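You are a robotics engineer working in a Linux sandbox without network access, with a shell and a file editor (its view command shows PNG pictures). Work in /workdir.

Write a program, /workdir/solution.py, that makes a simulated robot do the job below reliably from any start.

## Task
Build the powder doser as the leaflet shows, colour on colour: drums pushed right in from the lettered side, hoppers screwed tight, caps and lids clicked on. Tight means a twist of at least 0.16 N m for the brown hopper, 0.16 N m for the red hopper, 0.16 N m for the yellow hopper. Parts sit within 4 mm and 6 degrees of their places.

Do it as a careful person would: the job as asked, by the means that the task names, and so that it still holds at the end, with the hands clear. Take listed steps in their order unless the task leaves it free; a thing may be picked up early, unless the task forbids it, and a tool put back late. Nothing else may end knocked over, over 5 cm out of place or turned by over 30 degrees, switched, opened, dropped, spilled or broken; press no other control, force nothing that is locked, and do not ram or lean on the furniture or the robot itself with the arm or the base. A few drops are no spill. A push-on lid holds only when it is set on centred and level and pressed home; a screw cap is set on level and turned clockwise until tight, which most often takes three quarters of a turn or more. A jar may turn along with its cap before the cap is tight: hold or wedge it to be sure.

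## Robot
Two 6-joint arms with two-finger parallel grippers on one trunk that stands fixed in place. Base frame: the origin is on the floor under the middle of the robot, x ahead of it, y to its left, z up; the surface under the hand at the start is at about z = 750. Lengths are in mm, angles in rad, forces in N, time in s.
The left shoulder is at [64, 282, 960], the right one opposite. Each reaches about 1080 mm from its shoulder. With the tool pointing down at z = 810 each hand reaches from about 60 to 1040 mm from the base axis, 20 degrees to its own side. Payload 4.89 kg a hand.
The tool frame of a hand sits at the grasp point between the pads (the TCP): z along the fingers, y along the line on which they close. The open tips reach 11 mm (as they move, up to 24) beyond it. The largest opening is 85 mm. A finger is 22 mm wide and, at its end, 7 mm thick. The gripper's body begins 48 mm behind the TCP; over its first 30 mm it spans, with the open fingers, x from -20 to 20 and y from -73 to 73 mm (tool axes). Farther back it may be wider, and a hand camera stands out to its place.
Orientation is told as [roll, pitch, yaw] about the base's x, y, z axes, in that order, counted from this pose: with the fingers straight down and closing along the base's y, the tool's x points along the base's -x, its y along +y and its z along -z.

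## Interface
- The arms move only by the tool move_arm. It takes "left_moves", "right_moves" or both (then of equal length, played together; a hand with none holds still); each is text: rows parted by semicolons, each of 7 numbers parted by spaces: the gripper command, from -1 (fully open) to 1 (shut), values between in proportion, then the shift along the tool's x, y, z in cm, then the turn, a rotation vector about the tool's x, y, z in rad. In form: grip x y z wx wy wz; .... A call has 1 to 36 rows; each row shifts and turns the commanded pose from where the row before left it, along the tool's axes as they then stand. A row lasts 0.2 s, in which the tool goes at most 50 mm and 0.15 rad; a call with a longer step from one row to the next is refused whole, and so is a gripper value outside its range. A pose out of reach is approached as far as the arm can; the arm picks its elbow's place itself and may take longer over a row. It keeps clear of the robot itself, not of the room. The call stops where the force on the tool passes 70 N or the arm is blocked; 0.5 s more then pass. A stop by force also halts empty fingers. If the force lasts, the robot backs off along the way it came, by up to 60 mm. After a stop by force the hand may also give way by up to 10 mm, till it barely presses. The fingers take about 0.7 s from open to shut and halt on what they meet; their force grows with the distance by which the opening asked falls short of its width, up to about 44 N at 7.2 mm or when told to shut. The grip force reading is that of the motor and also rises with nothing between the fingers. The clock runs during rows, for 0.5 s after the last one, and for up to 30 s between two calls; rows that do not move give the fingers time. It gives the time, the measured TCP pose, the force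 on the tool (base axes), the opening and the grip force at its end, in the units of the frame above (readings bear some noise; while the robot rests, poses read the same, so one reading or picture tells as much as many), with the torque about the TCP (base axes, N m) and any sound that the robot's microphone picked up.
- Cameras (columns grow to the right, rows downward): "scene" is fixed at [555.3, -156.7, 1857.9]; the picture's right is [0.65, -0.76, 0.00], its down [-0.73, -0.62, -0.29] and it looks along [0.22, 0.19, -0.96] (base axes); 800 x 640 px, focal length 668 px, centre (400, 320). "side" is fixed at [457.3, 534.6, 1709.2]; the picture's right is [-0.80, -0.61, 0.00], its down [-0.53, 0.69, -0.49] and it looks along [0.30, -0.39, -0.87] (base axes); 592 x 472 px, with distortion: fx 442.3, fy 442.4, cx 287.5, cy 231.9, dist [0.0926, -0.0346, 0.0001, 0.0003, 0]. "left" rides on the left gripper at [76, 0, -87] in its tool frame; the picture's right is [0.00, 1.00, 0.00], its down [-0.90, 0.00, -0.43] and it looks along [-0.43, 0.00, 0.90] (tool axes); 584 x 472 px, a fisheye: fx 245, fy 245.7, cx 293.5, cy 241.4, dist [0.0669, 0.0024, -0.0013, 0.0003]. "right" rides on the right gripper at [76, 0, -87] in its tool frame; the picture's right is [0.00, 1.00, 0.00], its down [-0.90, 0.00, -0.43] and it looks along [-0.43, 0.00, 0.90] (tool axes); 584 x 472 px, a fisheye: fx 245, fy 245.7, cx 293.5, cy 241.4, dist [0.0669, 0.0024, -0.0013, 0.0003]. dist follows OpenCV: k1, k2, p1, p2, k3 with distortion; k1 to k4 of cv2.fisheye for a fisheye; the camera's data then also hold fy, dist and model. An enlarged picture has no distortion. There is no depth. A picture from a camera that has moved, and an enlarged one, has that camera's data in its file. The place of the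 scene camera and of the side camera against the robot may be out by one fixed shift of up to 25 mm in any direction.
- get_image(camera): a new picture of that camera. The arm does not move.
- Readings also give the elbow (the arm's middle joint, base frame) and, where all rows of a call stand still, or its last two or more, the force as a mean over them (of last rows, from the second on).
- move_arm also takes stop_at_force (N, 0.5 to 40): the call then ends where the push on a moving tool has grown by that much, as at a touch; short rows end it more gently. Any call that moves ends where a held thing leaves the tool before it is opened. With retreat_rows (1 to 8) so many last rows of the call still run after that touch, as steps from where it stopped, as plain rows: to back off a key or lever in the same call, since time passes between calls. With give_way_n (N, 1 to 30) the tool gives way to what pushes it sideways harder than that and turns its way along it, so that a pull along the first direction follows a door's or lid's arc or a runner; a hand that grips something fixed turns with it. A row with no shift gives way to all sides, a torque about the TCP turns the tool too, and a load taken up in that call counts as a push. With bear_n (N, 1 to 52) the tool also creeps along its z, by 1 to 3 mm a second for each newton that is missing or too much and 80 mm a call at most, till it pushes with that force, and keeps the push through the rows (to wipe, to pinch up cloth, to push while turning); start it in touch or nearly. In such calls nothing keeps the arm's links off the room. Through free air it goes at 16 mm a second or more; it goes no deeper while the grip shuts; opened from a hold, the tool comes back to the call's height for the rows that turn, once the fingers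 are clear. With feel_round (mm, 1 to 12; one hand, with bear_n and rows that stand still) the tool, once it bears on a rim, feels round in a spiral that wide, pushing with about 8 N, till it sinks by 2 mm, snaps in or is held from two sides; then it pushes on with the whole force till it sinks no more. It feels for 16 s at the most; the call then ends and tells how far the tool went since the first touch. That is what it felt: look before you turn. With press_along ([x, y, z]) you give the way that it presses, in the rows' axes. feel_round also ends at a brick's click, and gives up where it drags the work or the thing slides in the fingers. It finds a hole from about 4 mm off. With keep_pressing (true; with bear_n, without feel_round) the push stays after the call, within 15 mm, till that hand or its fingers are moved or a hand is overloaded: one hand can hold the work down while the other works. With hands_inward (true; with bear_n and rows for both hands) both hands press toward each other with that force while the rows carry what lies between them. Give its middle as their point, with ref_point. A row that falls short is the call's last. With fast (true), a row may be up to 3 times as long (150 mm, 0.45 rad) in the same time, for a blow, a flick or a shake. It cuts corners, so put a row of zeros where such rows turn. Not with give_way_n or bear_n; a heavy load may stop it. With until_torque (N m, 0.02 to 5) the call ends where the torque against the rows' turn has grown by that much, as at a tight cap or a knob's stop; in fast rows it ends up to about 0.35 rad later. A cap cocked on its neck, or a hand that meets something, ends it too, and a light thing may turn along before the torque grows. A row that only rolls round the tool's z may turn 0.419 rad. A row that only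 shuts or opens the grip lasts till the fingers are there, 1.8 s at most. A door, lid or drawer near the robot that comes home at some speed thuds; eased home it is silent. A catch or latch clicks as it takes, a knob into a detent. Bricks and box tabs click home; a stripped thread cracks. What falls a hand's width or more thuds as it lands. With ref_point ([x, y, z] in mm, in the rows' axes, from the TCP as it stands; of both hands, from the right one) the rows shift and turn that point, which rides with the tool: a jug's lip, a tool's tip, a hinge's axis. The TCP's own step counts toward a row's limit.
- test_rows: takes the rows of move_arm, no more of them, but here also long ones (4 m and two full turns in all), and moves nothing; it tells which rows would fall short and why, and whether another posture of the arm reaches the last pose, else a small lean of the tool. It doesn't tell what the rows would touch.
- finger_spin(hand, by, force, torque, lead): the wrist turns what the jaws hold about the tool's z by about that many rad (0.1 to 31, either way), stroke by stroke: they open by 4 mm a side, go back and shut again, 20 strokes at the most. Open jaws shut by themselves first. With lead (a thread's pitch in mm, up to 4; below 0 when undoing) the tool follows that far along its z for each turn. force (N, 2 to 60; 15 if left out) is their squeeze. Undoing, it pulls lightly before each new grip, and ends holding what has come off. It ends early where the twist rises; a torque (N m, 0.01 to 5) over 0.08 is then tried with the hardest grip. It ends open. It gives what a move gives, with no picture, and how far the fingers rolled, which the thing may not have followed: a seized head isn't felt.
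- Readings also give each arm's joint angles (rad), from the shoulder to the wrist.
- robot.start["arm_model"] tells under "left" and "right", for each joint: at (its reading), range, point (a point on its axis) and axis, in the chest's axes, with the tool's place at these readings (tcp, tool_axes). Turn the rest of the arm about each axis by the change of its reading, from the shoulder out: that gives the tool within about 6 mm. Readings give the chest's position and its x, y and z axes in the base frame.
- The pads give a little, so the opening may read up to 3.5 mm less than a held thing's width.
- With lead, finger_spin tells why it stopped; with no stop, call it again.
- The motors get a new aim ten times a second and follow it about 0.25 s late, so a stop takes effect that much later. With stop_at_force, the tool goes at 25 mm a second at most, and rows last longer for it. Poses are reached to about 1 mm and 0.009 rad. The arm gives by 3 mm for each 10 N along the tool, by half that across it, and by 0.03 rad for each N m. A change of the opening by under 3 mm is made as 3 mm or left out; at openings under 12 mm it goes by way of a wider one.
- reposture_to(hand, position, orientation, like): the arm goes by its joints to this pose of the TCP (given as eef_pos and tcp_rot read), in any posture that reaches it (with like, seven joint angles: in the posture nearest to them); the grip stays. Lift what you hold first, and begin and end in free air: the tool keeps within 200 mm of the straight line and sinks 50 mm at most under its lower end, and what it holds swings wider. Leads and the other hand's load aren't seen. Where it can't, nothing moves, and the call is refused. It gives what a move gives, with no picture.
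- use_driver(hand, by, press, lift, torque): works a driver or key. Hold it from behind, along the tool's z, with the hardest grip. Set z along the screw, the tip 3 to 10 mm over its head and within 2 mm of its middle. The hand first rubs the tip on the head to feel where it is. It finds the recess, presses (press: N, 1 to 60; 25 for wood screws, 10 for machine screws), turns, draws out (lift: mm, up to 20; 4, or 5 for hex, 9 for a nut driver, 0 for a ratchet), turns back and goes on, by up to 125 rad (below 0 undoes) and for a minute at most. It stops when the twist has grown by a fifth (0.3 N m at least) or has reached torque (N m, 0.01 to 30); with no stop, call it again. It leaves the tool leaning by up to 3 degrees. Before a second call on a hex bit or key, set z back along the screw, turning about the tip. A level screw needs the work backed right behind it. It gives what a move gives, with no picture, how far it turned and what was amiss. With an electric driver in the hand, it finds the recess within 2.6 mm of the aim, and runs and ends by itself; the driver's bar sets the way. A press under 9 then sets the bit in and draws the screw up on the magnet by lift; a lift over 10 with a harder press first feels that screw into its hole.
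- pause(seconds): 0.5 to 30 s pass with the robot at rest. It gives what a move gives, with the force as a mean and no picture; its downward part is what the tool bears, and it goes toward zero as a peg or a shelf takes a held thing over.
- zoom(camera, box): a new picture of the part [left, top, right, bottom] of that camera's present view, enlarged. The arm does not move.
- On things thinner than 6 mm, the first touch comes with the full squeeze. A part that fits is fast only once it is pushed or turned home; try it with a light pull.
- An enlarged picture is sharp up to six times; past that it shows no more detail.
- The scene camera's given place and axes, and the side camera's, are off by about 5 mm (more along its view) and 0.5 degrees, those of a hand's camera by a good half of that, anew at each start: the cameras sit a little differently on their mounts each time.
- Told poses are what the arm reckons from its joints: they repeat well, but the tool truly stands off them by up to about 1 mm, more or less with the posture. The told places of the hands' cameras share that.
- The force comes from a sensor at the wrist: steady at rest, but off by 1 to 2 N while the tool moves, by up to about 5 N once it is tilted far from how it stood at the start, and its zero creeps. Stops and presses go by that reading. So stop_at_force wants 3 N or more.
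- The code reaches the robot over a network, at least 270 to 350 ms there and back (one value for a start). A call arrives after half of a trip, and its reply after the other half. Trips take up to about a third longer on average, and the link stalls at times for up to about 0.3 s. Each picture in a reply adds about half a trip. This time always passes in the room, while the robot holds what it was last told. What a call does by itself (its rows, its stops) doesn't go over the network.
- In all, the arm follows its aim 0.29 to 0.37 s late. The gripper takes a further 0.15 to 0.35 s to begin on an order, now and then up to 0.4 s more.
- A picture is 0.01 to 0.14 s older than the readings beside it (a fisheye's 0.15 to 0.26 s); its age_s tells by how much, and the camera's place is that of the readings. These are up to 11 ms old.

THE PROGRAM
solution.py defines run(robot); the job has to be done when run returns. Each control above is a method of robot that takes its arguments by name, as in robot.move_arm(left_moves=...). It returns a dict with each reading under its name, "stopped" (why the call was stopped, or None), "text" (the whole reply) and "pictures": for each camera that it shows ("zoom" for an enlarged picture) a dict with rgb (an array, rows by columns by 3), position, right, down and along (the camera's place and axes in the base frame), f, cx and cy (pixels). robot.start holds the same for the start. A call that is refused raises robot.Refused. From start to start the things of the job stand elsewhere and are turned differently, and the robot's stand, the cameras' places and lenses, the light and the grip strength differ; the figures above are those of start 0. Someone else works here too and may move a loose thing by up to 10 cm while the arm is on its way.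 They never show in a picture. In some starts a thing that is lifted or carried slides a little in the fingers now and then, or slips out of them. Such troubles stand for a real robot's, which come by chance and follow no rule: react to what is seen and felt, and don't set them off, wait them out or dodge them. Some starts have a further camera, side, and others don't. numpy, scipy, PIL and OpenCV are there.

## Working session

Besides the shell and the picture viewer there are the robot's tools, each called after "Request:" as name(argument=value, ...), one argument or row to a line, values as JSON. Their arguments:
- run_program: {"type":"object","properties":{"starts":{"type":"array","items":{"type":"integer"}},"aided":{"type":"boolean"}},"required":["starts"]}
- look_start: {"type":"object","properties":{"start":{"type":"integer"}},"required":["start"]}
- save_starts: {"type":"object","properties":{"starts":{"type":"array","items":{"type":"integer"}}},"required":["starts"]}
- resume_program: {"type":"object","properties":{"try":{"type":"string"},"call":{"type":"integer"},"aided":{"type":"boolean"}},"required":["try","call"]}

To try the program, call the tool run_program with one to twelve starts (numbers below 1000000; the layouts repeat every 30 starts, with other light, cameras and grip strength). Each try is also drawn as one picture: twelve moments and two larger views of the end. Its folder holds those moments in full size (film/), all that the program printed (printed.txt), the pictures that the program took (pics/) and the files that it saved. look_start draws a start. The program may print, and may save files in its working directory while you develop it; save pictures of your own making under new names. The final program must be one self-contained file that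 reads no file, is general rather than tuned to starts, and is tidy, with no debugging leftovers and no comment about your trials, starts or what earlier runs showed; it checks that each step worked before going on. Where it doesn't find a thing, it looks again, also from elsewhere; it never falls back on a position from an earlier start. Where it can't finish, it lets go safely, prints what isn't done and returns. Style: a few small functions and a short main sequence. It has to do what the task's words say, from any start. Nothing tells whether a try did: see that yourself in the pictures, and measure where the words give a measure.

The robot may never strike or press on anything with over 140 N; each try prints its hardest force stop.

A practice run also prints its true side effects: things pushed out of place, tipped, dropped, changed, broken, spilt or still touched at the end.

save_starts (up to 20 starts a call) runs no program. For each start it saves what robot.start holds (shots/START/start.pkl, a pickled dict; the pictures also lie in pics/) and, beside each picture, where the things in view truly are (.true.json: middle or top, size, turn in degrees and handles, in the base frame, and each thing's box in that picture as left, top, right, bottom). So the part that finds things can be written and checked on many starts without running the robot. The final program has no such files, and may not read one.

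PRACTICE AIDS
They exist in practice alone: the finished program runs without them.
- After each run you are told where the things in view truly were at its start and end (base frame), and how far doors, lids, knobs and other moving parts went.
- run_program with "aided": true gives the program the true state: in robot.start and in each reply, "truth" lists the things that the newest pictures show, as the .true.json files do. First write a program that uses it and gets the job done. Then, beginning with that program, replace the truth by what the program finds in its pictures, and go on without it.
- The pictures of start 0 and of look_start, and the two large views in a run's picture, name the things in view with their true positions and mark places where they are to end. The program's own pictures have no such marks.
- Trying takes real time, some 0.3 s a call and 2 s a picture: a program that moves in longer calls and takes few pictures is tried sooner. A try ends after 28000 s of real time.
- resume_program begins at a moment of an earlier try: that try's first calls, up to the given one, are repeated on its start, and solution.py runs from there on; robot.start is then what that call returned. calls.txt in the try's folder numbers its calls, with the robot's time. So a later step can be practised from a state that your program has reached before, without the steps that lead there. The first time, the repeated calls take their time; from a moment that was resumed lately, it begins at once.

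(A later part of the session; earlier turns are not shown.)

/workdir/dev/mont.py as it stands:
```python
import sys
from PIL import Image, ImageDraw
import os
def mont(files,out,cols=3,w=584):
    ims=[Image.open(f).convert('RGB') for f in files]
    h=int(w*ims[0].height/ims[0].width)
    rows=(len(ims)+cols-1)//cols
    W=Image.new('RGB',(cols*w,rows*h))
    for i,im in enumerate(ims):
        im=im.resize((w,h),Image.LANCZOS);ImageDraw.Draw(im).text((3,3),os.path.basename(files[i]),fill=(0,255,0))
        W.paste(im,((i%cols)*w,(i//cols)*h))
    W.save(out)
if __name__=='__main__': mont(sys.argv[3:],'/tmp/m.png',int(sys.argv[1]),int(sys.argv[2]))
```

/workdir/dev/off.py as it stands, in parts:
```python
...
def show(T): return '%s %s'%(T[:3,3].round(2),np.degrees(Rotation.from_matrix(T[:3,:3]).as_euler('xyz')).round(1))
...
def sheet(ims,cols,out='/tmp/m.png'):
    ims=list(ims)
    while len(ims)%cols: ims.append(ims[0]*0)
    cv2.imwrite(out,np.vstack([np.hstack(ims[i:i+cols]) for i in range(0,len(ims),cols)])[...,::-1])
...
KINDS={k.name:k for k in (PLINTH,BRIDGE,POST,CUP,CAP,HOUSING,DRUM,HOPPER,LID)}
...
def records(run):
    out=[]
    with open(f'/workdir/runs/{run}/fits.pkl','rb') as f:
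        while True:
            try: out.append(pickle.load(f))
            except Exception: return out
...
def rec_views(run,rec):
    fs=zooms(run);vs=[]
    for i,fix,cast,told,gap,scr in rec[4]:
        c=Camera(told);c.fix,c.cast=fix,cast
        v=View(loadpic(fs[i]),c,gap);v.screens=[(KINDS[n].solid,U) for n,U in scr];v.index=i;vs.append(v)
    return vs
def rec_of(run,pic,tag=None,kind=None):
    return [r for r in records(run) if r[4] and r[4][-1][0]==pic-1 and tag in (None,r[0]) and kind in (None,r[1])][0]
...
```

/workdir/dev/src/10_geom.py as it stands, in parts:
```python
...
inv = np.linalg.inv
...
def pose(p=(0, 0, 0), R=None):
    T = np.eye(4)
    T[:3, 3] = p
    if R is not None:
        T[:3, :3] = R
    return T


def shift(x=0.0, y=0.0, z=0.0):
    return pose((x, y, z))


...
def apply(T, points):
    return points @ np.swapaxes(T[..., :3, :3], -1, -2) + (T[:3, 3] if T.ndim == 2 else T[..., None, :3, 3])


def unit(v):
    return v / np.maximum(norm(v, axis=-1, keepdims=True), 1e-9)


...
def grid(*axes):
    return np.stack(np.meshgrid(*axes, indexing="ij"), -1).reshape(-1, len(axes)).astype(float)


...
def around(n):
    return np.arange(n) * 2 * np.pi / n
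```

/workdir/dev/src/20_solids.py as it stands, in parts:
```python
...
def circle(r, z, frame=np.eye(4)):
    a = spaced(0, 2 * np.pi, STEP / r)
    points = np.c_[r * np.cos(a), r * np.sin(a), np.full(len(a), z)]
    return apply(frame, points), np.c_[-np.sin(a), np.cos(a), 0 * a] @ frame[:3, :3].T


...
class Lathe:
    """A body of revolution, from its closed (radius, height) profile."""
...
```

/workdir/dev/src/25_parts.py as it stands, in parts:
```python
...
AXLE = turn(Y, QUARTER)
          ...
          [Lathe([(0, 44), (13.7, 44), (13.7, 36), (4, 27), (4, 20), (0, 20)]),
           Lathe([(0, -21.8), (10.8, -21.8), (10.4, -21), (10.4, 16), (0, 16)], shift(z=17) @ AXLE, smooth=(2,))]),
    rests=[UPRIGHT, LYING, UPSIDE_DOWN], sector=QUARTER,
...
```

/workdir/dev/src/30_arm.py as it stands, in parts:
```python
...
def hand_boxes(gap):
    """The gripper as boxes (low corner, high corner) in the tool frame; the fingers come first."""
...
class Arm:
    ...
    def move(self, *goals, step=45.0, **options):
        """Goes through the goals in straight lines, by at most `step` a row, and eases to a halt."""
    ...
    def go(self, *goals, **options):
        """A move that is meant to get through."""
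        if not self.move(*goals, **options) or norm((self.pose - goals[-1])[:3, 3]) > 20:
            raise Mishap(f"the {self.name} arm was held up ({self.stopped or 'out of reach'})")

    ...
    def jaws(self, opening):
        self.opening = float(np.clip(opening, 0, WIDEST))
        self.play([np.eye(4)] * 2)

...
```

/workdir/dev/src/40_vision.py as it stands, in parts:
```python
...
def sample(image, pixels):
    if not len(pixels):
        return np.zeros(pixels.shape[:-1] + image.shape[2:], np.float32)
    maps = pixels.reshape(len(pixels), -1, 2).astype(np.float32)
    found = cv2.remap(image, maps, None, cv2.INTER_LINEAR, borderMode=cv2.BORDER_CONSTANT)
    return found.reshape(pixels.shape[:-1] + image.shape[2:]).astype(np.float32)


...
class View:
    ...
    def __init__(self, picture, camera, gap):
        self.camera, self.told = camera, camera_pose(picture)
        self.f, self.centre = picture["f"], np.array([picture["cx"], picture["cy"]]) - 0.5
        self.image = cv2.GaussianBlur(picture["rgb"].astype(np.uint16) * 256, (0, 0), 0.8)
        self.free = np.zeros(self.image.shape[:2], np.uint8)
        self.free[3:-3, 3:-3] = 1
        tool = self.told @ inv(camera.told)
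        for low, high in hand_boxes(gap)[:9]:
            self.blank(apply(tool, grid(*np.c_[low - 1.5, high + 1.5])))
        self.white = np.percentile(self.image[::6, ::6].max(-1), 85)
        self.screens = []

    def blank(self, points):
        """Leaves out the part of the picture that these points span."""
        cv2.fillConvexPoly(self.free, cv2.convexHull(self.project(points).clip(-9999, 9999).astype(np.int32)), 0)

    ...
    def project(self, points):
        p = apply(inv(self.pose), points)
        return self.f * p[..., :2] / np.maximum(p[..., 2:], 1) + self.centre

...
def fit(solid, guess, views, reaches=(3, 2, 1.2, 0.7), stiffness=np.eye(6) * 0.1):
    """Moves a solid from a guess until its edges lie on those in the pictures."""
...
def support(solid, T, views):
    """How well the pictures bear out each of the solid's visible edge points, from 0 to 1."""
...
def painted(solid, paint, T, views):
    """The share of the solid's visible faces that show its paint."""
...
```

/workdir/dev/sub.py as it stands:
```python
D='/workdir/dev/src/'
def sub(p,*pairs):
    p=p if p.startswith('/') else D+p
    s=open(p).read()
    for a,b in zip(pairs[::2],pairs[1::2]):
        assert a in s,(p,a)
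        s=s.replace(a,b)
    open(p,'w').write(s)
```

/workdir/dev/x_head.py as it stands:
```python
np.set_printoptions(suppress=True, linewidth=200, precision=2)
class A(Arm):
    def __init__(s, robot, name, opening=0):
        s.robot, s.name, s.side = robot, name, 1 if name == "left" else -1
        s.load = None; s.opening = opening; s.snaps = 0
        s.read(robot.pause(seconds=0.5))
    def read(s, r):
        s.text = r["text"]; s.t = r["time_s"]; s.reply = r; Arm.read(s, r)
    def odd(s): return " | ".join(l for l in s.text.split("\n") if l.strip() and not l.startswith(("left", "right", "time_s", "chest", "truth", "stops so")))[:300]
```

```bash
cd /workdir; grep -n -A22 "1743 c788 p261 MISHAP" runs/027_start9/log.txt | cut -c1-170; ls runs/027_start9/pics | sed -n '515,526p'; cat dev/v_rec.py; python dev/mont.py 3 500 $(ls runs/027_start9/pics/*zoom*.png | sed -n '259,261p')
```

```text
397:  1743 c788 p261 MISHAP the brown housing is not where it was
398-  1747 c791 p262   in hand drum r0.66 slid [-0.2 -0.2  0.1] [-0. -0. -0.] true-err [ 0.1 -1.7  1.7]
399-  1747 c791 p262   set down drum None
400-  1747 c791 p262   cost set_down 0.0
401-  1761 c796 p262   feel set_down True short [ 0.3 -0.2 13.1] F [-0.1 -0.5  1.5] lean 0.10 
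402-  1771 c802 p264   examine plinth r0.51 n2 [744.5  48.5 751.5] [-0.2  0.1 -0.2] moved 1.9 true-err [-0.5 -1.5  1.5]
403-  1780 c806 p266   refit plinth True r0.54/0.51 moved [ 1.6 -0.4 -0.6] 0.4 true-err [ 1.1 -1.9  0.9]
404-  1780 c806 p266   examine bridge r0.41 n2 [745.8  47.9 835.6] [ 0.2  0.1 -0.4] moved 2.8 true-err [ 0.9 -2.1 -0.4]
405-  1780 c806 p266   seat bridge out/aside/angle [-1.3   0.14  0.49] fast True
406-  1788 c810 p268   refit bridge True r0.45/0.41 moved [-0.4  0.8  0.3] 0.2 true-err [ 0.4 -1.3 -0.1]
407-  1794 c812 p269   refit bridge True r0.49/0.41 moved [-0.1 -0.4  0.5] 0.0 true-err [ 0.3 -1.7  0.4]
408-  1801 c814 p270   refit bridge True r0.54/0.41 moved [ 0.  -0.4  0.7] 0.0 true-err [ 0.3 -2.1  1.1]
409-  1801 c814 p270   examine brown housing r0.47 n4 [746.2 132.7 852.7] [-0.1  0.  -0.3] moved 1.0 true-err [ 0.2 -1.2  1.7]
410-  1801 c814 p270   seat brown housing out/aside/angle [-0.5   0.11  0.35] fast True
411-  1810 c818 p272   examine drum r0.66 n2 [516.6  25.9 763.5] [ -0.3   4.4 -14.8] moved 1.3 true-err [ 0.5 -1.7  0.7]
412-  1810 c818 p272   cost plan 0.8
413-  1815 c820 p273   refit drum True r0.68/0.66 moved [ 0.5 -0.1  0. ] 0.2 true-err [ 1.  -1.9  0.7]
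414-  1822 c823 p273   clasp left drum gap 25.5/26.4 lean 0.08 [508.7  28.2 780.9] F [-0.7 -0.6  1.4]
415-  1824 c825 p274   in hand drum r0.57 slid [-0.5 -0.6  0.1] [-0.  -0.6 -0.1] true-err [ 1.1 -1.7  0.7]
416-  1824 c825 p274   cost join 0.8
417-  1832 c828 p275   refit bridge True r0.61/0.41 moved [-0.5  0.5 -0.3] 0.0 true-err [-0.2 -1.6  0.9]
418-  1840 c831 p275   clasp right bridge gap 55.9/56.0 lean 0.41 [ 743.9 -104.5  859. ] F [-1.4  1.   1.2]
419-  1842 c833 p276   in hand drum r0.66 slid [ 0.7 -0.  -0.2] [-0.   0.1 -0.1] true-err [-0.1 -1.   1.2]
820_zoom.json
820_zoom.png
822_zoom.json
822_zoom.png
824_zoom.json
824_zoom.png
829_zoom.json
829_zoom.png
832_zoom.json
832_zoom.png
837_zoom.json
837_zoom.png
# usage: v_rec.py RUN:PIC[:tag[:kind]] ...   overlays of logged fits
exec(open('/workdir/dev/off.py').read())
ims=[]
for a in sys.argv[1:]:
    run,pic,*rest=a.split(':');r=rec_of(run,int(pic),*[x or None for x in rest]);vs=rec_views(run,r);k=KINDS[r[1]]
    print(a,r[0],r[1],r[2],'support %.2f n%d painted %.2f'%(support(k.solid,r[3],vs).mean(),len(support(k.solid,r[3],vs)),painted(k.solid,r[2],r[3],vs)),[ '%.2f'%v.white for v in vs])
    for v in vs[-2:]:
        im=np.clip(v.image/(v.white*v.camera.cast)*200,0,255).astype(np.uint8);im[v.free==0]//=2
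        p,t=outline(k.solid,r[3],v)
        if len(p)>5:
            _,off,st,w=v.edges_near(apply(r[3],p),t@r[3][:3,:3].T,1.2);g=st*np.exp(-(2*off/w)**2)
            for u,s in zip(v.project(apply(r[3],p)),g): cv2.circle(im,tuple(np.rint(u*8).astype(int)),10,(0,255,0) if s>.35 else (255,0,255),-1,cv2.LINE_AA,3)
        ims.append(cv2.resize(im,(440,440),interpolation=cv2.INTER_AREA))
sheet(ims,3)
```

View /tmp/m.png

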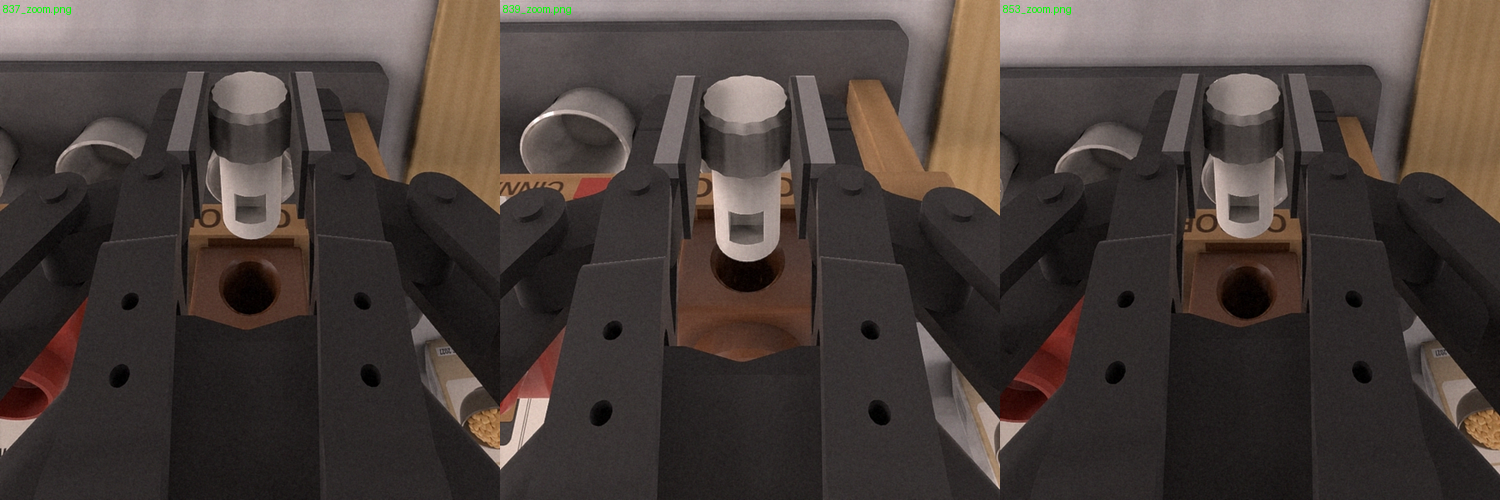

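```bash
cd /workdir; export OMP_NUM_THREADS=1; cat dev/off.py | head -60; python dev/v_rec.py 027_start9:260:hand 027_start9:260:refit 027_start13:226:hand 027_start13:226:refit
```

```text
import glob,json,os,sys,time,pickle
_t=time.time()
for f in sorted(glob.glob('/workdir/dev/src/[1-8]*.py')): exec(compile(open(f).read(),f,'exec'))
cv2.setNumThreads(1)
np.set_printoptions(suppress=True,linewidth=170,precision=2)
def loadpic(path):
    j=json.load(open(path.replace('.png','.json')));j['rgb']=cv2.imread(path)[...,::-1].copy();return j
def show(T): return '%s %s'%(T[:3,3].round(2),np.degrees(Rotation.from_matrix(T[:3,:3]).as_euler('xyz')).round(1))
class FakeRobot:
    def __init__(s,start): s.start=pickle.load(open(f'/workdir/shots/{start}/start.pkl','rb'))
def truths(start):
    out={}
    for f in glob.glob(f'/workdir/shots/{start}/pics/*.true.json'):
        for t in json.load(open(f))['things']: out[t['name'],tuple(t['centre'])]=t
    return list(out.values())
def survey_data(start,run='023'):
    r=FakeRobot(start);arms=[Arm(r,n) for n in ('left','right')]
    fs=sorted(glob.glob(f'/workdir/runs/{run}_start{start}/pics/*zoom.png'));assert len(fs)==42
    views=[View(loadpic(f),arms[i//21].camera,85) for i,f in enumerate(fs)]
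    return arms,views[:16]+views[21:37],[views[16:21],views[37:42]]
def overlay(items,views,out='/tmp/m.png',cols=3,size=584,around=None,pad=50):
    ims=[]
    for v in views:
        im=np.clip(v.image/(v.white*v.camera.cast)*200,0,255).astype(np.uint8);im[v.free==0]//=2
        A=np.array([[size/im.shape[1],0,0],[0,size/im.shape[1],0]])
        if around is not None:
            c=v.project(around);k=size/2/(pad*v.f/(apply(inv(v.pose),around)[2]));A=np.array([[k,0,size/2-k*c[0]],[0,k,size/2-k*c[1]]])
        im=cv2.warpAffine(im,A,(size,size),flags=cv2.INTER_CUBIC)
        for M,T in items:
            p,t=M.seen_edges(apply(inv(T),v.eye))
            for u in v.project(apply(T,p))@A[:,:2].T+A[:,2]:
                if np.abs(u).max()<5000: cv2.circle(im,tuple(np.rint(u*8).astype(int)),6,(0,255,0),-1,cv2.LINE_AA,3)
        ims.append(im)
    if out is None: return ims
    sheet(ims,cols,out)
def sheet(ims,cols,out='/tmp/m.png'):
    ims=list(ims)
    while len(ims)%cols: ims.append(ims[0]*0)
    cv2.imwrite(out,np.vstack([np.hstack(ims[i:i+cols]) for i in range(0,len(ims),cols)])[...,::-1])
STARTS=[0,1,2,4,8,9,12,13,14,19]
def set_cast(arms,sv):
    for a in arms:
        c=np.vstack([v.image[::8,::8].reshape(-1,3)/v.white for v in sv if v.camera is a.camera]);c=c[c.min(1)>.6]
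        a.camera.cast=np.median(c/c.max(1,keepdims=True),0)
def ready(s):
    arms,sv,cal=survey_data(s);fx=pickle.load(open('/workdir/dev/fixes.pkl','rb'))
    for a in arms: a.camera.fix=fx[s,a.name]
    set_cast(arms,sv);return arms,sv,cal
KN={'plinth':PLINTH,'bridge':BRIDGE,'upright':POST,'cup':CUP,'housing':HOUSING,'drum':DRUM,'cap':CAP,'hopper':HOPPER}
def kind_of(t): return [k for n,k in KN.items() if n in t['name']][0]
def true_pose(t):
    k=kind_of(t);yaw=np.radians(t['yaw']+90);return pose(t['centre'])@turn(Z,yaw)@pose(-k.solid.middle)
def paint_heights(H):
    v=np.interp(H,[748,762,790,860,1030],[0,50,120,190,255]).astype(np.uint8)
    return cv2.applyColorMap(v,cv2.COLORMAP_TURBO)[::-1,::-1,::-1].copy()
KINDS={k.name:k for k in (PLINTH,BRIDGE,POST,CUP,CAP,HOUSING,DRUM,HOPPER,LID)}
def found_parts(s):
    parts=[]
    for n,c,cnt,f in pickle.load(open(f'/workdir/dev/found/found{s}.pkl','rb')):
        for r,T in f[:cnt]: p=Part(KINDS[n],c);p.pose=T;parts.append(p)
027_start9:260:hand hand drum white support 0.77 n138 painted 0.76 ['35434.10']
027_start9:260:refit refit housing brown support 0.62 n43 painted 0.40 ['35905.20', '35434.10']
027_start13:226:hand hand drum white support 0.79 n136 painted 0.71 ['38688.30']
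027_start13:226:refit refit housing red support 0.50 n50 painted 0.57 ['32416.65', '38688.30']
```

View /tmp/m.png

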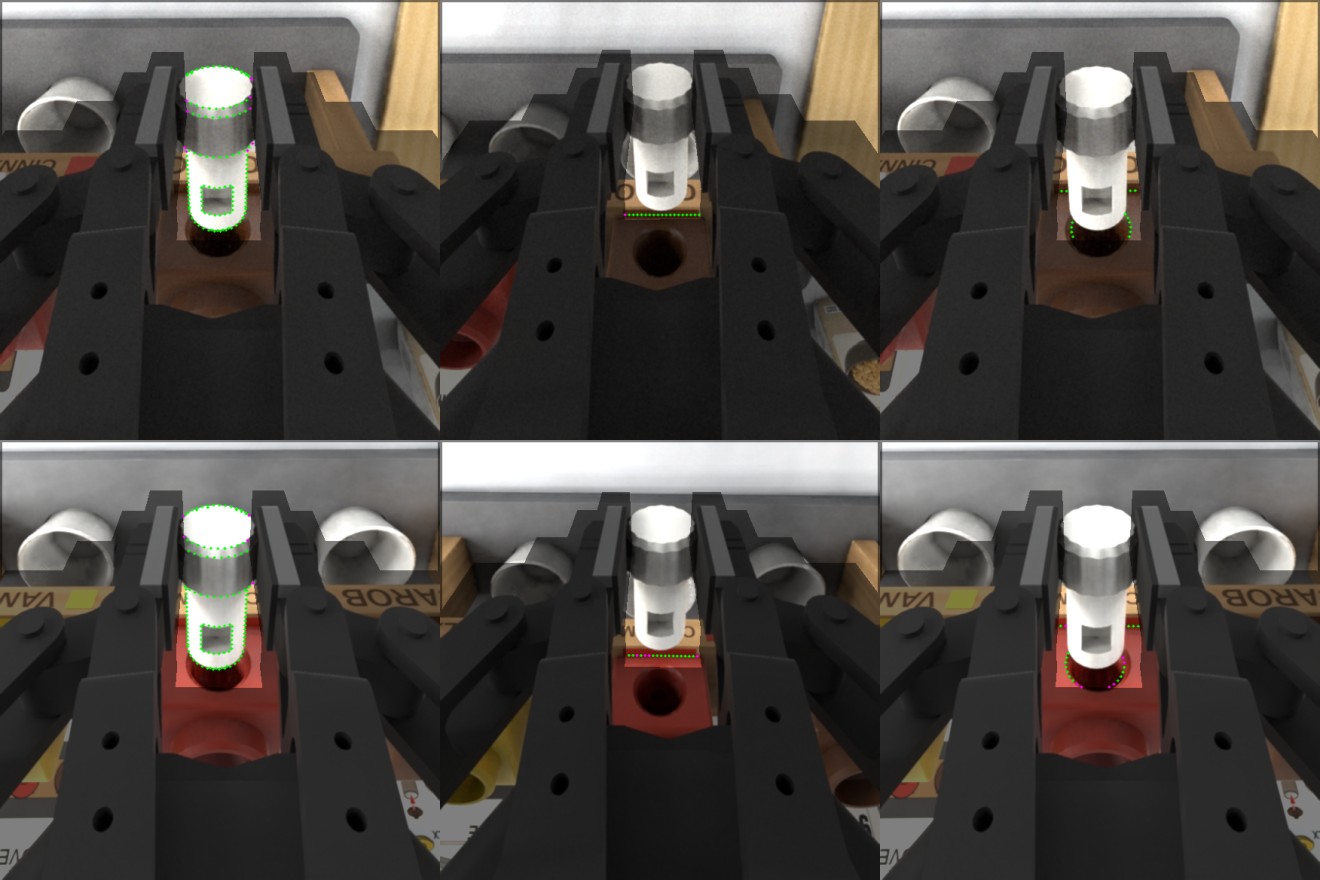

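```bash
cd /workdir; export OMP_NUM_THREADS=1; cat > dev/t_mask.py <<'EOF'
exec(open('/workdir/dev/off.py').read())
def draw(run,pic,tag,boxes=None,size=700):
    r=rec_of(run,pic,tag);v=rec_views(run,r)[-1];gap=r[4][-1][4]
    im=np.clip((v.image/(v.white*v.camera.cast))**.55*230,0,255).astype(np.uint8);k=size/584;im=cv2.resize(im,(size,size),interpolation=cv2.INTER_CUBIC)
    tool=v.told@inv(v.camera.told);cols=[(255,0,0),(0,255,0),(0,120,255),(255,255,0)]*2+[(255,0,255)]*4
    for (low,high),c in zip(boxes(gap) if boxes else hand_boxes(gap)[:9],cols):
        h=cv2.convexHull((v.project(apply(tool,grid(*np.c_[low,high])))*k).clip(-9999,9999).astype(np.int32));cv2.polylines(im,[h],True,c,1)
    cv2.putText(im,'%.0f'%gap,(5,20),0,.7,(255,255,255),2)
    return im,v,tool
if __name__=='__main__':
    import subprocess
    sheet([draw('027_start13',226,'hand')[0],draw('027_start13',167,'refit')[0]],2)
    im,v,tool=draw('027_start13',226,'hand')
    for px in [(350,505),(250,487),(350,380)]:
        d=(inv(tool)@v.pose)[:3,:3]@np.r_[(np.array(px)*584/700-v.centre)/v.f,1];e=(inv(tool)@v.pose)[:3,3]
        print(px,[ (e+d*(z-e[2])/d[2]).round(1) for z in (-48,-55,-62)])
EOF
python dev/t_mask.py; grep -n "def rec_of" -A12 dev/off.py | cut -c1-200
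```

```text
(350, 505) [array([  7. ,  -0.8, -48. ]), array([ 20.3,  -1. , -55. ]), array([ 33.6,  -1.3, -62. ])]
(250, 487) [array([ 10. , -10.5, -48. ]), array([ 22.7,  -8.9, -55. ]), array([ 35.4,  -7.3, -62. ])]
(350, 380) [array([ 25.6,  -0.9, -48. ]), array([ 35.3,  -1.2, -55. ]), array([ 45.1,  -1.4, -62. ])]
75:def rec_of(run,pic,tag=None,kind=None):
76-    return [r for r in records(run) if r[4] and r[4][-1][0]==pic-1 and tag in (None,r[0]) and kind in (None,r[1])][0]
77-def run_survey(run):
78-    cams={}
79-    fs=zooms(run)
80-    for r in records(run):
81-        for i,fix,cast,told,gap,scr in r[4]:
82-            c=Camera(told);c.fix,c.cast=fix,cast;cams.setdefault(tuple(fix.ravel().round(5)),(c,[]))[1].append(json.load(open(fs[i].replace('.png','.json')))['position'][1])
83-    cams=[c for c,y in sorted(cams.values(),key=lambda p:-np.mean(p[1]))]
84-    return [View(loadpic(f),cams[min(i//16,len(cams)-1)],85) for i,f in enumerate(fs[:32])]
```

View /tmp/m.png

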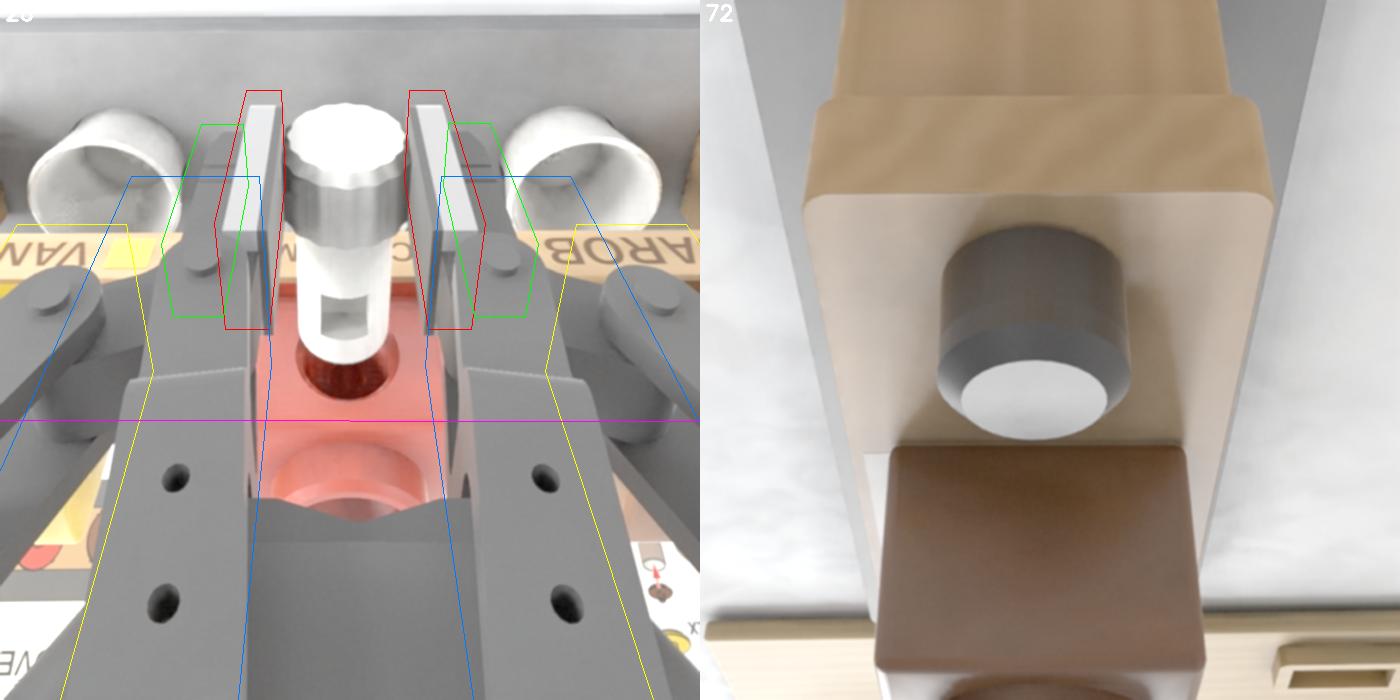

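```bash
cd /workdir; export OMP_NUM_THREADS=1; cat > /tmp/t.py <<'EOF'
exec(open('/workdir/dev/off.py').read())
ims=[]
for run,pic in (('027_start13',206),('027_start9',270),('027_start13',338)):
    r=rec_of(run,pic,'examine' if pic!=338 else 'refit');vs=rec_views(run,r);T=r[3]
    print(r[1],r[2],show(T),len(vs))
    for v in vs:
        d=unit(apply(inv(T),v.eye)-[-21.8,0,17]);print('  view dir',d)
        if d[0]>-.3: continue
        # rectify front face
        yz=grid(np.linspace(24,-24,480),np.linspace(24,-24,480));P=np.c_[np.full(len(yz),-21.8),yz[:,1],17+yz[:,0]]
        im=np.clip(sample(v.image,v.project(apply(T,P)).reshape(480,480,2))/(v.white*v.camera.cast),0,2)**.5*255
        im=np.clip(im,0,255).astype(np.uint8)
        for rr,c in ((10.8,(0,255,0)),(12,(0,255,255)),(13,(255,255,0))):
            for a in around(24): cv2.circle(im,(int(240+rr*10*np.cos(a)),int(240+rr*10*np.sin(a))),1,c,-1)
        ims.append(im)
sheet(ims[:6],3)
EOF
python /tmp/t.py
```

```text
housing red [756.6   55.9  851.14] [ 0.1  0.  -1.7] 4
  view dir [-0.34 -0.32  0.88]
  view dir [0.06 0.6  0.8 ]
  view dir [ 0.39 -0.27  0.88]
  view dir [-0.6   0.49  0.63]
housing brown [746.17 132.74 852.73] [-0.1  0.  -0.3] 4
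  view dir [-0.1   0.52  0.85]
  view dir [-0.23 -0.46  0.86]
  view dir [ 0.39 -0.16  0.91]
  view dir [-0.77 -0.01  0.64]
housing yellow [755.06 -30.05 851.05] [-0.   0.   0.3] 2
  view dir [-0.06  0.09  0.99]
  view dir [0.18 0.09 0.98]
```

View /tmp/m.png

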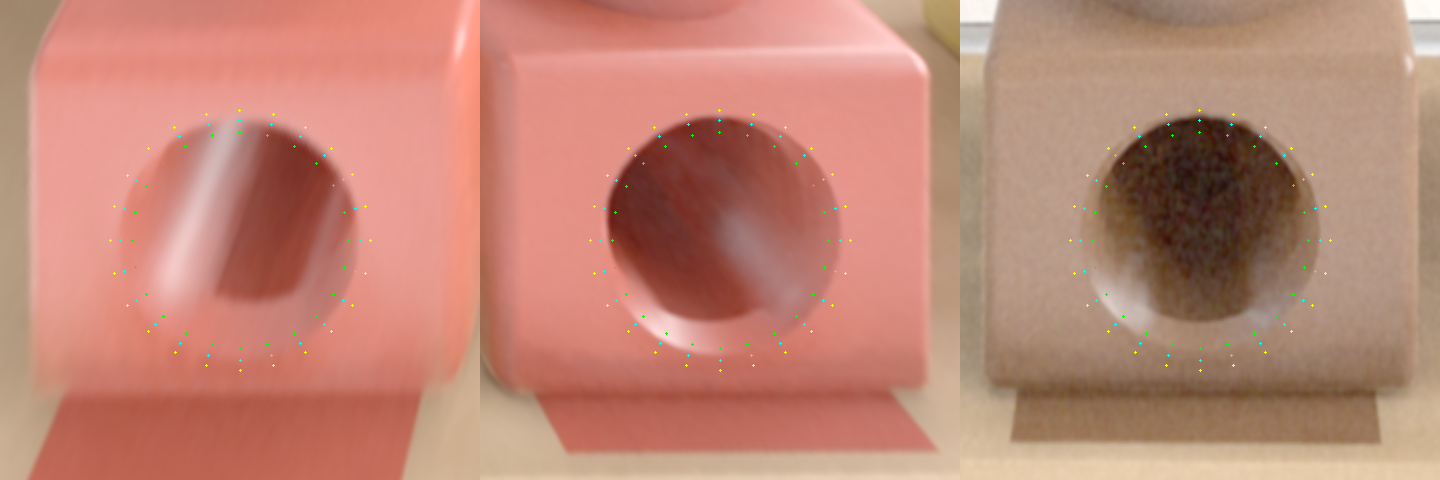

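```bash
cd /workdir; cat > dev/x_drum.py <<'EOF'
def run(robot):
    L, R = A(robot, "left"), A(robot, "right")
    P0 = L.pose.copy(); H = 661.3
    def at(out, dy=0, dz=0): return shift(H - out - P0[0, 3], dy, dz) @ P0
    def rep(tag, F0):
        r = robot.pause(seconds=0.5); L.read(r); R.read(r)
        d = (L.pose - P0)[:3, 3]
        print(" ", tag, "out %.1f" % (H - L.pose[0, 3]), d[1:].round(1), "F", (L.force - F0).round(0))
    def truth():
        t = robot.zoom(camera="scene", box=[200, 100, 600, 500]).get("truth", [])
        print("   ", [(x["centre"], x["tilt"]) for x in t if "brown valve" in x["name"] or "bridge" in x["name"]])
    G0 = R.pose.copy()
    for dy, dz in ((-2.2, 0), (3, 0), (0, 2.5), (0, -2.5), (-2, -2), (-2, 2), (0, 0)):
        print("offset", dy, dz)
        for sway in (1.6, 1.0, 0):
            L.go(at(41, dy, dz), step=8); L.read(robot.pause(seconds=0.5)); F0 = L.force
            d0 = (L.pose - P0)[1:3, 3].round(1); t0 = L.t
            helix = [at(out, dy + sway * np.cos(k), dz + sway * np.sin(k)) for k, out in enumerate(np.linspace(40, 13, 34))]
            L.move(*helix, at(12, dy, dz), step=3, stop_at_force=6)
            s = L.stopped[:60]; t1 = L.t
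            rep("sway %s %s" % (sway, "STOP" if s else "thru"), F0)
            L.go(shift(x=H - 44 - L.pose[0, 3]) @ L.pose, step=5)
            if s:
                R.jaws(70); R.jaws(0)
        truth()
EOF
cat dev/src/10_geom.py dev/src/30_arm.py dev/x_head.py dev/x_drum.py > solution.py
```

```text
(no output)
```

Request:
resume_program(
  try="013_start14",
  call=118,
  aided=true,
)

```text
start 14: the program ran to its end; ended at 547 s after 136 calls; force stops 0; side effects: doser bridge is still touched; doser drum brown is still touched; picture: runs/032_start14/film.png
truly, at the start (base frame, mm): doser plinth middle [695.0, 50.0, 758.0], turned -90.0 degrees; doser bridge middle [819.0, 44.0, 758.0], turned -87.0 degrees; beech upright middle [818.0, 268.0, 813.0], turned -88.0 degrees; beech upright middle [805.0, -165.0, 813.0], turned -90.0 degrees; portion cup middle [618.0, 272.0, 778.0], turned -88.0 degrees; brown valve housing middle [557.0, 160.0, 779.0], turned 74.0 degrees; dosing drum middle [616.0, 357.0, 776.0], turned -88.0 degrees; portion cup middle [525.0, 267.0, 768.0], turned -13.0 degrees; red valve housing middle [587.0, -52.0, 779.0], turned 40.0 degrees; dosing drum middle [574.0, -186.0, 771.0], turned 61.0 degrees; portion cup middle [869.0, -239.0, 768.0], turned -56.0 degrees; yellow valve housing middle [879.0, -320.0, 779.0], turned 29.0 degrees; dosing drum middle [605.0, -295.0, 776.0], turned -90.0 degrees; black locking cap middle [833.0, 360.0, 768.0], turned 143.0 degrees; black locking cap middle [782.0, -263.0, 768.0], turned -58.0 degrees; brown hopper middle [871.0, 460.0, 782.0], turned -20.0 degrees
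truly, at the end (base frame, mm): doser plinth middle [695.0, 50.0, 758.0], turned -90.0 degrees; doser bridge middle [696.0, 49.0, 844.0], turned -90.0 degrees; beech upright middle [696.0, 194.0, 809.0], turned -90.0 degrees; beech upright middle [695.0, -95.0, 809.0], turned -90.0 degrees; portion cup middle [696.0, 49.0, 774.0], turned -89.0 degrees; brown valve housing middle [696.0, 134.0, 866.0], turned -90.0 degrees; dosing drum middle [640.0, 134.0, 869.0], turned -90.0 degrees; portion cup middle [694.0, 134.0, 774.0], turned -13.0 degrees; red valve housing middle [587.0, -52.0, 779.0], turned 40.0 degrees; dosing drum middle [574.0, -186.0, 771.0], turned 61.0 degrees; portion cup middle [695.0, -35.0, 774.0], turned -56.0 degrees; yellow valve housing middle [879.0, -320.0, 779.0], turned 29.0 degrees; dosing drum middle [605.0, -295.0, 776.0], turned -90.0 degrees; black locking cap middle [696.0, 194.0, 861.0], turned 148.0 degrees; black locking cap middle [695.0, -95.0, 861.0], turned -59.0 degrees; brown hopper middle [871.0, 460.0, 782.0], turned -20.0 degrees
offset -2.2 0
  sway 1.6 STOP out 33.0 [-1.9 -0.6] F [-5.  2.  4.]
  sway 1.0 STOP out 32.6 [-1.5 -0.3] F [-4.  2.  4.]
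  sway 0 STOP out 32.3 [-1.8  0.3] F [-1.  1.  0.]
    [([696.0, 49.0, 844.0], 0), ([696.0, 134.0, 866.0], 0)]
offset 3 0
  sway 1.6 STOP out 29.4 [3.5 1.7] F [-0. -2. -0.]
  sway 1.0 STOP out 31.8 [ 2.8 -0.3] F [-5. -3.  4.]
  sway 0 thru out 13.0 [2.9 0.6] F [-0. -2.  0.]
    [([696.0, 50.0, 844.0], 0), ([696.0, 136.0, 866.0], 0)]
offset 0 2.5
  sway 1.6 thru out 13.1 [-0.3  2.3] F [ 0.  0. -0.]
  sway 1.0 thru out 13.0 [-0.1  2.5] F [ 0.  1. -0.]
  sway 0 thru out 12.7 [0.5 2.1] F [-0.  0. -0.]
    [([696.0, 50.0, 844.0], 0), ([697.0, 135.0, 866.0], 0)]
offset 0 -2.5
  sway 1.6 STOP out 33.2 [-1.6 -1.6] F [-4.  3.  3.]
  sway 1.0 STOP out 32.7 [ 0.2 -2.1] F [-6.  1.  5.]
  sway 0 STOP out 32.3 [ 0.5 -1.4] F [-1.  0.  2.]
    [([696.0, 50.0, 844.0], 0), ([696.0, 135.0, 866.0], 0)]
offset -2 -2
  sway 1.6 STOP out 33.1 [-1.8 -1.9] F [-5.  3.  5.]
  sway 1.0 STOP out 33.5 [-2.9 -1.3] F [-4.  3.  3.]
  sway 0 STOP out 33.1 [-1.2 -2. ] F [-1.  1.  2.]
    [([696.0, 49.0, 844.0], 0), ([696.0, 134.0, 866.0], 0)]
offset -2 2
  sway 1.6 thru out 12.0 [-1.8  1.5] F [0. 1. 0.]
  sway 1.0 thru out 12.3 [-2.   2.2] F [-1.  3.  0.]
  sway 0 thru out 12.3 [-1.6  1.6] F [-0.  1. -0.]
    [([696.0, 49.0, 844.0], 0), ([696.0, 134.0, 866.0], 0)]
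offset 0 0
  sway 1.6 thru out 12.8 [ 0.6 -0.2] F [ 1.  0. -1.]
  sway 1.0 thru out 12.8 [-0.5  0.4] F [ 0.  0. -1.]
  sway 0 thru out 12.5 [-0.3 -0.3] F [ 0.  1. -1.]
    [([696.0, 49.0, 844.0], 0), ([696.0, 134.0, 866.0], 0)]
```

```bash
cd /workdir; cat runs/032_start14/printed.txt | head -20
```

```text
offset -2.2 0
  sway 1.6 STOP out 33.0 [-1.9 -0.6] F [-5.  2.  4.]
  sway 1.0 STOP out 32.6 [-1.5 -0.3] F [-4.  2.  4.]
  sway 0 STOP out 32.3 [-1.8  0.3] F [-1.  1.  0.]
    [([696.0, 49.0, 844.0], 0), ([696.0, 134.0, 866.0], 0)]
offset 3 0
  sway 1.6 STOP out 29.4 [3.5 1.7] F [-0. -2. -0.]
  sway 1.0 STOP out 31.8 [ 2.8 -0.3] F [-5. -3.  4.]
  sway 0 thru out 13.0 [2.9 0.6] F [-0. -2.  0.]
    [([696.0, 50.0, 844.0], 0), ([696.0, 136.0, 866.0], 0)]
offset 0 2.5
  sway 1.6 thru out 13.1 [-0.3  2.3] F [ 0.  0. -0.]
  sway 1.0 thru out 13.0 [-0.1  2.5] F [ 0.  1. -0.]
  sway 0 thru out 12.7 [0.5 2.1] F [-0.  0. -0.]
    [([696.0, 50.0, 844.0], 0), ([697.0, 135.0, 866.0], 0)]
offset 0 -2.5
  sway 1.6 STOP out 33.2 [-1.6 -1.6] F [-4.  3.  3.]
  sway 1.0 STOP out 32.7 [ 0.2 -2.1] F [-6.  1.  5.]
  sway 0 STOP out 32.3 [ 0.5 -1.4] F [-1.  0.  2.]
    [([696.0, 50.0, 844.0], 0), ([696.0, 135.0, 866.0], 0)]
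```

```bash
cd /workdir; export OMP_NUM_THREADS=1
cat dev/t_stats.py; python - <<'EOF'
exec(open('/workdir/dev/sub.py').read())
sub('25_parts.py', '''Lathe([(0, -21.8), (10.8, -21.8), (10.4, -21), (10.4, 16), (0, 16)], shift(z=17) @ AXLE, smooth=(2,))]),''',
 '''Lathe([(0, -21.8), (11.9, -21.8), (10.4, -20.3), (10.4, 16), (0, 16)], shift(z=17) @ AXLE)]),''')
sub('40_vision.py', '''        for low, high in hand_boxes(gap)[:9]:
            self.blank(apply(tool, grid(*np.c_[low - 1.5, high + 1.5])))''',
'''        for low, high in [*hand_boxes(gap)[:8], np.array([(-20, -42, -100), (20, 42, -54)])]:
            self.blank(apply(tool, grid(*np.c_[low - 1.5, high + 1.5])))''')
EOF
cat > /tmp/t.py <<'EOF'
exec(open('/workdir/dev/off.py').read())
import re
for s in (13,9,0,2,12,14):
    run=f'027_start{s}'
    for r in records(run):
        if r[0]=='refit' and r[1]=='housing' and r[4][-1][4]<30:
            vs=rec_views(run,r);k=KINDS[r[1]]
            T=fit(k.solid,r[3],vs,(4,2.5,1.5,1,.7),RESTING);sh=support(k.solid,T,vs)
            print(s,r[4][-1][0]+1,r[2],len(vs),'gap %.0f'%r[4][-1][4],'n',len(sh),'sup %.2f'%sh.mean(),'paint %.2f'%painted(k.solid,r[2],T,vs),(T-r[3])[:3,3].round(1),T[:3,3].round(1))
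EOF
python /tmp/t.py
```

```text
exec(open('/workdir/dev/off.py').read())
out=[]
for run in sys.argv[2:]:
    for r in records(run):
        if not r[4]: continue
        vs=rec_views(run,r);k=KINDS[r[1]];s=support(k.solid,r[3],vs)
        out.append((run,r[4][-1][0]+1,r[0],r[1],r[2],s.mean(),len(s),painted(k.solid,r[2],r[3],vs)))
pickle.dump(out,open(sys.argv[1],'wb'))
13 174 red 1 gap 25 n 64 sup 0.62 paint 0.57 [1.9 0.4 0.1] [759.1  56.1 850.4]
13 197 red 1 gap 26 n 84 sup 0.46 paint 0.45 [-0.1 -0.2 -0. ] [754.3  55.7 851.1]
13 212 red 1 gap 26 n 79 sup 0.47 paint 0.48 [-0.1 -0.2  0. ] [754.6  54.9 851.2]
13 225 red 1 gap 26 n 79 sup 0.63 paint 0.56 [-0.4  0.5 -0. ] [757.3  55.3 851.4]
13 226 red 2 gap 26 n 161 sup 0.64 paint 0.62 [-0.5  0.9 -0. ] [757.6  55.1 851.4]
13 227 red 1 gap 26 n 80 sup 0.63 paint 0.56 [0.2 1.  0. ] [758.1  55.2 851.4]
13 228 red 2 gap 25 n 159 sup 0.63 paint 0.62 [0.2 1.3 0. ] [758.1  55.3 851.4]
13 229 red 1 gap 25 n 78 sup 0.45 paint 0.51 [ 0.  -0.3  0. ] [757.8  53.7 851.4]
13 230 red 2 gap 25 n 156 sup 0.60 paint 0.60 [0.3 1.1 0. ] [758.   55.2 851.4]
13 236 brown 1 gap 26 n 93 sup 0.61 paint 0.56 [0.4 0.1 0. ] [760.5 140.6 851.2]
13 249 brown 1 gap 26 n 101 sup 0.40 paint 0.45 [0.  0.2 0. ] [756.9 139.4 851.2]
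13 262 brown 1 gap 26 n 103 sup 0.42 paint 0.43 [-0.1  0.  -0. ] [756.6 139.4 851.2]
13 275 brown 1 gap 26 n 101 sup 0.40 paint 0.45 [0. 0. 0.] [756.9 139.3 851.3]
13 288 brown 1 gap 26 n 103 sup 0.40 paint 0.44 [-0.1  0.  -0. ] [756.5 139.5 851.4]
13 301 brown 1 gap 26 n 190 sup 0.53 paint 0.45 [ 0.3 -0.   0. ] [760.7 140.3 851.4]
13 302 brown 2 gap 26 n 368 sup 0.54 paint 0.47 [-0.6 -0.5 -0.1] [761.1 140.2 851.3]
13 308 yellow 1 gap 26 n 102 sup 0.50 paint 0.72 [ 0.8 -0.6  0. ] [755.4 -29.4 851.2]
13 335 yellow 1 gap 26 n 235 sup 0.66 paint 0.63 [-0.1  0.   0.2] [755.2 -30.2 851. ]
13 336 yellow 2 gap 26 n 474 sup 0.71 paint 0.65 [-0.   0.   0.1] [755.4 -30.2 851.1]
13 337 yellow 1 gap 26 n 236 sup 0.70 paint 0.62 [-0.  -0.   0.1] [755.  -30.3 851.1]
13 338 yellow 2 gap 26 n 477 sup 0.71 paint 0.64 [-0.  0. -0.] [755.  -30.1 851. ]
13 480 red 1 gap 0 n 43 sup 0.61 paint 0.47 [-0.6  0.  -0. ] [754.9  55.2 851.6]
13 486 brown 1 gap 0 n 42 sup 0.55 paint 0.40 [-0.2  0.   0.1] [760.7 141.2 852. ]
9 195 red 1 gap 26 n 327 sup 0.71 paint 0.57 [ 0.  0. -0.] [743.7  48.6 851.5]
9 196 red 2 gap 26 n 631 sup 0.76 paint 0.57 [0. 0. 0.] [743.5  48.5 851.7]
9 208 brown 1 gap 26 n 68 sup 0.52 paint 0.41 [-0.1 -0.5 -0. ] [742.5 133.9 851.4]
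9 231 brown 1 gap 26 n 47 sup 0.57 paint 0.50 [2.1 0.1 0. ] [746.1 133.  851.9]
9 244 brown 1 gap 25 n 64 sup 0.58 paint 0.51 [ 1.4 -0.3  0. ] [744.7 132.8 852.4]
9 259 brown 1 gap 26 n 68 sup 0.65 paint 0.47 [ 0.2 -0.3  0. ] [744.6 132.9 852.4]
9 260 brown 2 gap 26 n 134 sup 0.68 paint 0.46 [ 0.1 -0.9  0. ] [744.6 132.9 852.4]
9 261 brown 1 gap 26 n 68 sup 0.57 paint 0.42 [-1.2 -0.6 -0. ] [743.2 133.2 852.3]
9 276 brown 1 gap 26 n 69 sup 0.59 paint 0.46 [ 0.2 -0.2  0. ] [747.  133.  852.5]
0 189 red 1 gap 26 n 65 sup 0.47 paint 0.55 [ 0.5 -0.4  0. ] [819.8  51.8 851.4]
0 208 red 1 gap 26 n 144 sup 0.59 paint 0.54 [-2.5  0.1 -0.1] [816.5  52.1 851.3]
0 209 red 2 gap 26 n 295 sup 0.56 paint 0.60 [-1.1  0.8 -0.1] [816.2  52.  851.3]
0 221 brown 1 gap 26 n 139 sup 0.42 paint 0.46 [3.5 1.2 0.1] [822.5 137.5 850.1]
0 235 brown 1 gap 26 n 96 sup 0.43 paint 0.46 [-0.1  0.6 -0. ] [815.6 136.4 851. ]
0 248 brown 1 gap 26 n 169 sup 0.50 paint 0.46 [1.9 0.5 0. ] [820.8 137.  851. ]
0 263 brown 1 gap 26 n 81 sup 0.42 paint 0.43 [-0.1  0.6 -0. ] [815.9 135.9 851.1]
0 278 brown 1 gap 26 n 81 sup 0.40 paint 0.41 [-0.2  1.2 -0. ] [815.8 136.5 851. ]
2 233 red 1 gap 26 n 53 sup 0.65 paint 0.37 [1.5 1.1 0. ] [812.4 -55.8 851.2]
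2 248 red 1 gap 26 n 55 sup 0.65 paint 0.45 [1.1 1.  0. ] [812.4 -55.6 851.2]
2 263 red 1 gap 26 n 57 sup 0.64 paint 0.45 [1.4 1.  0. ] [812.2 -55.6 851.4]
2 279 red 1 gap 26 n 57 sup 0.67 paint 0.45 [1.8 0.3 0. ] [812.5 -55.6 851.3]
2 294 red 1 gap 26 n 55 sup 0.64 paint 0.46 [1.3 0.9 0. ] [812.1 -55.6 851.3]
2 309 red 1 gap 26 n 53 sup 0.67 paint 0.44 [0.9 0.7 0. ] [812.2 -55.7 851.4]
12 171 red 1 gap 25 n 54 sup 0.57 paint 0.58 [ 1.9 -0.2  0. ] [798.2  45.  851.3]
12 194 red 1 gap 26 n 54 sup 0.40 paint 0.40 [-0.8 -0.6 -0. ] [795.7  44.2 850. ]
12 217 red 1 gap 26 n 51 sup 0.30 paint 0.46 [1.  0.3 0. ] [797.6  45.3 850.1]
12 232 red 1 gap 25 n 76 sup 0.54 paint 0.43 [-0.1  0.5 -0. ] [794.4  45.5 850.9]
14 234 red 1 gap 26 n 41 sup 0.40 paint 0.25 [ 1.5 -0.7  0. ] [694.6  49.6 851.1]
14 247 red 1 gap 25 n 38 sup 0.24 paint 0.21 [-1.4 -1.3 -0. ] [691.5  46.9 850.2]
14 262 red 1 gap 25 n 57 sup 0.49 paint 0.18 [-2.6  0.5 -0. ] [690.1  50.8 850.4]
14 277 red 1 gap 26 n 52 sup 0.34 paint 0.48 [ 0.8 -0.7  0. ] [693.8  51.  850.7]
14 292 red 1 gap 26 n 49 sup 0.56 paint 0.56 [ 0.4 -0.6  0. ] [694.2  49.  850.8]
```

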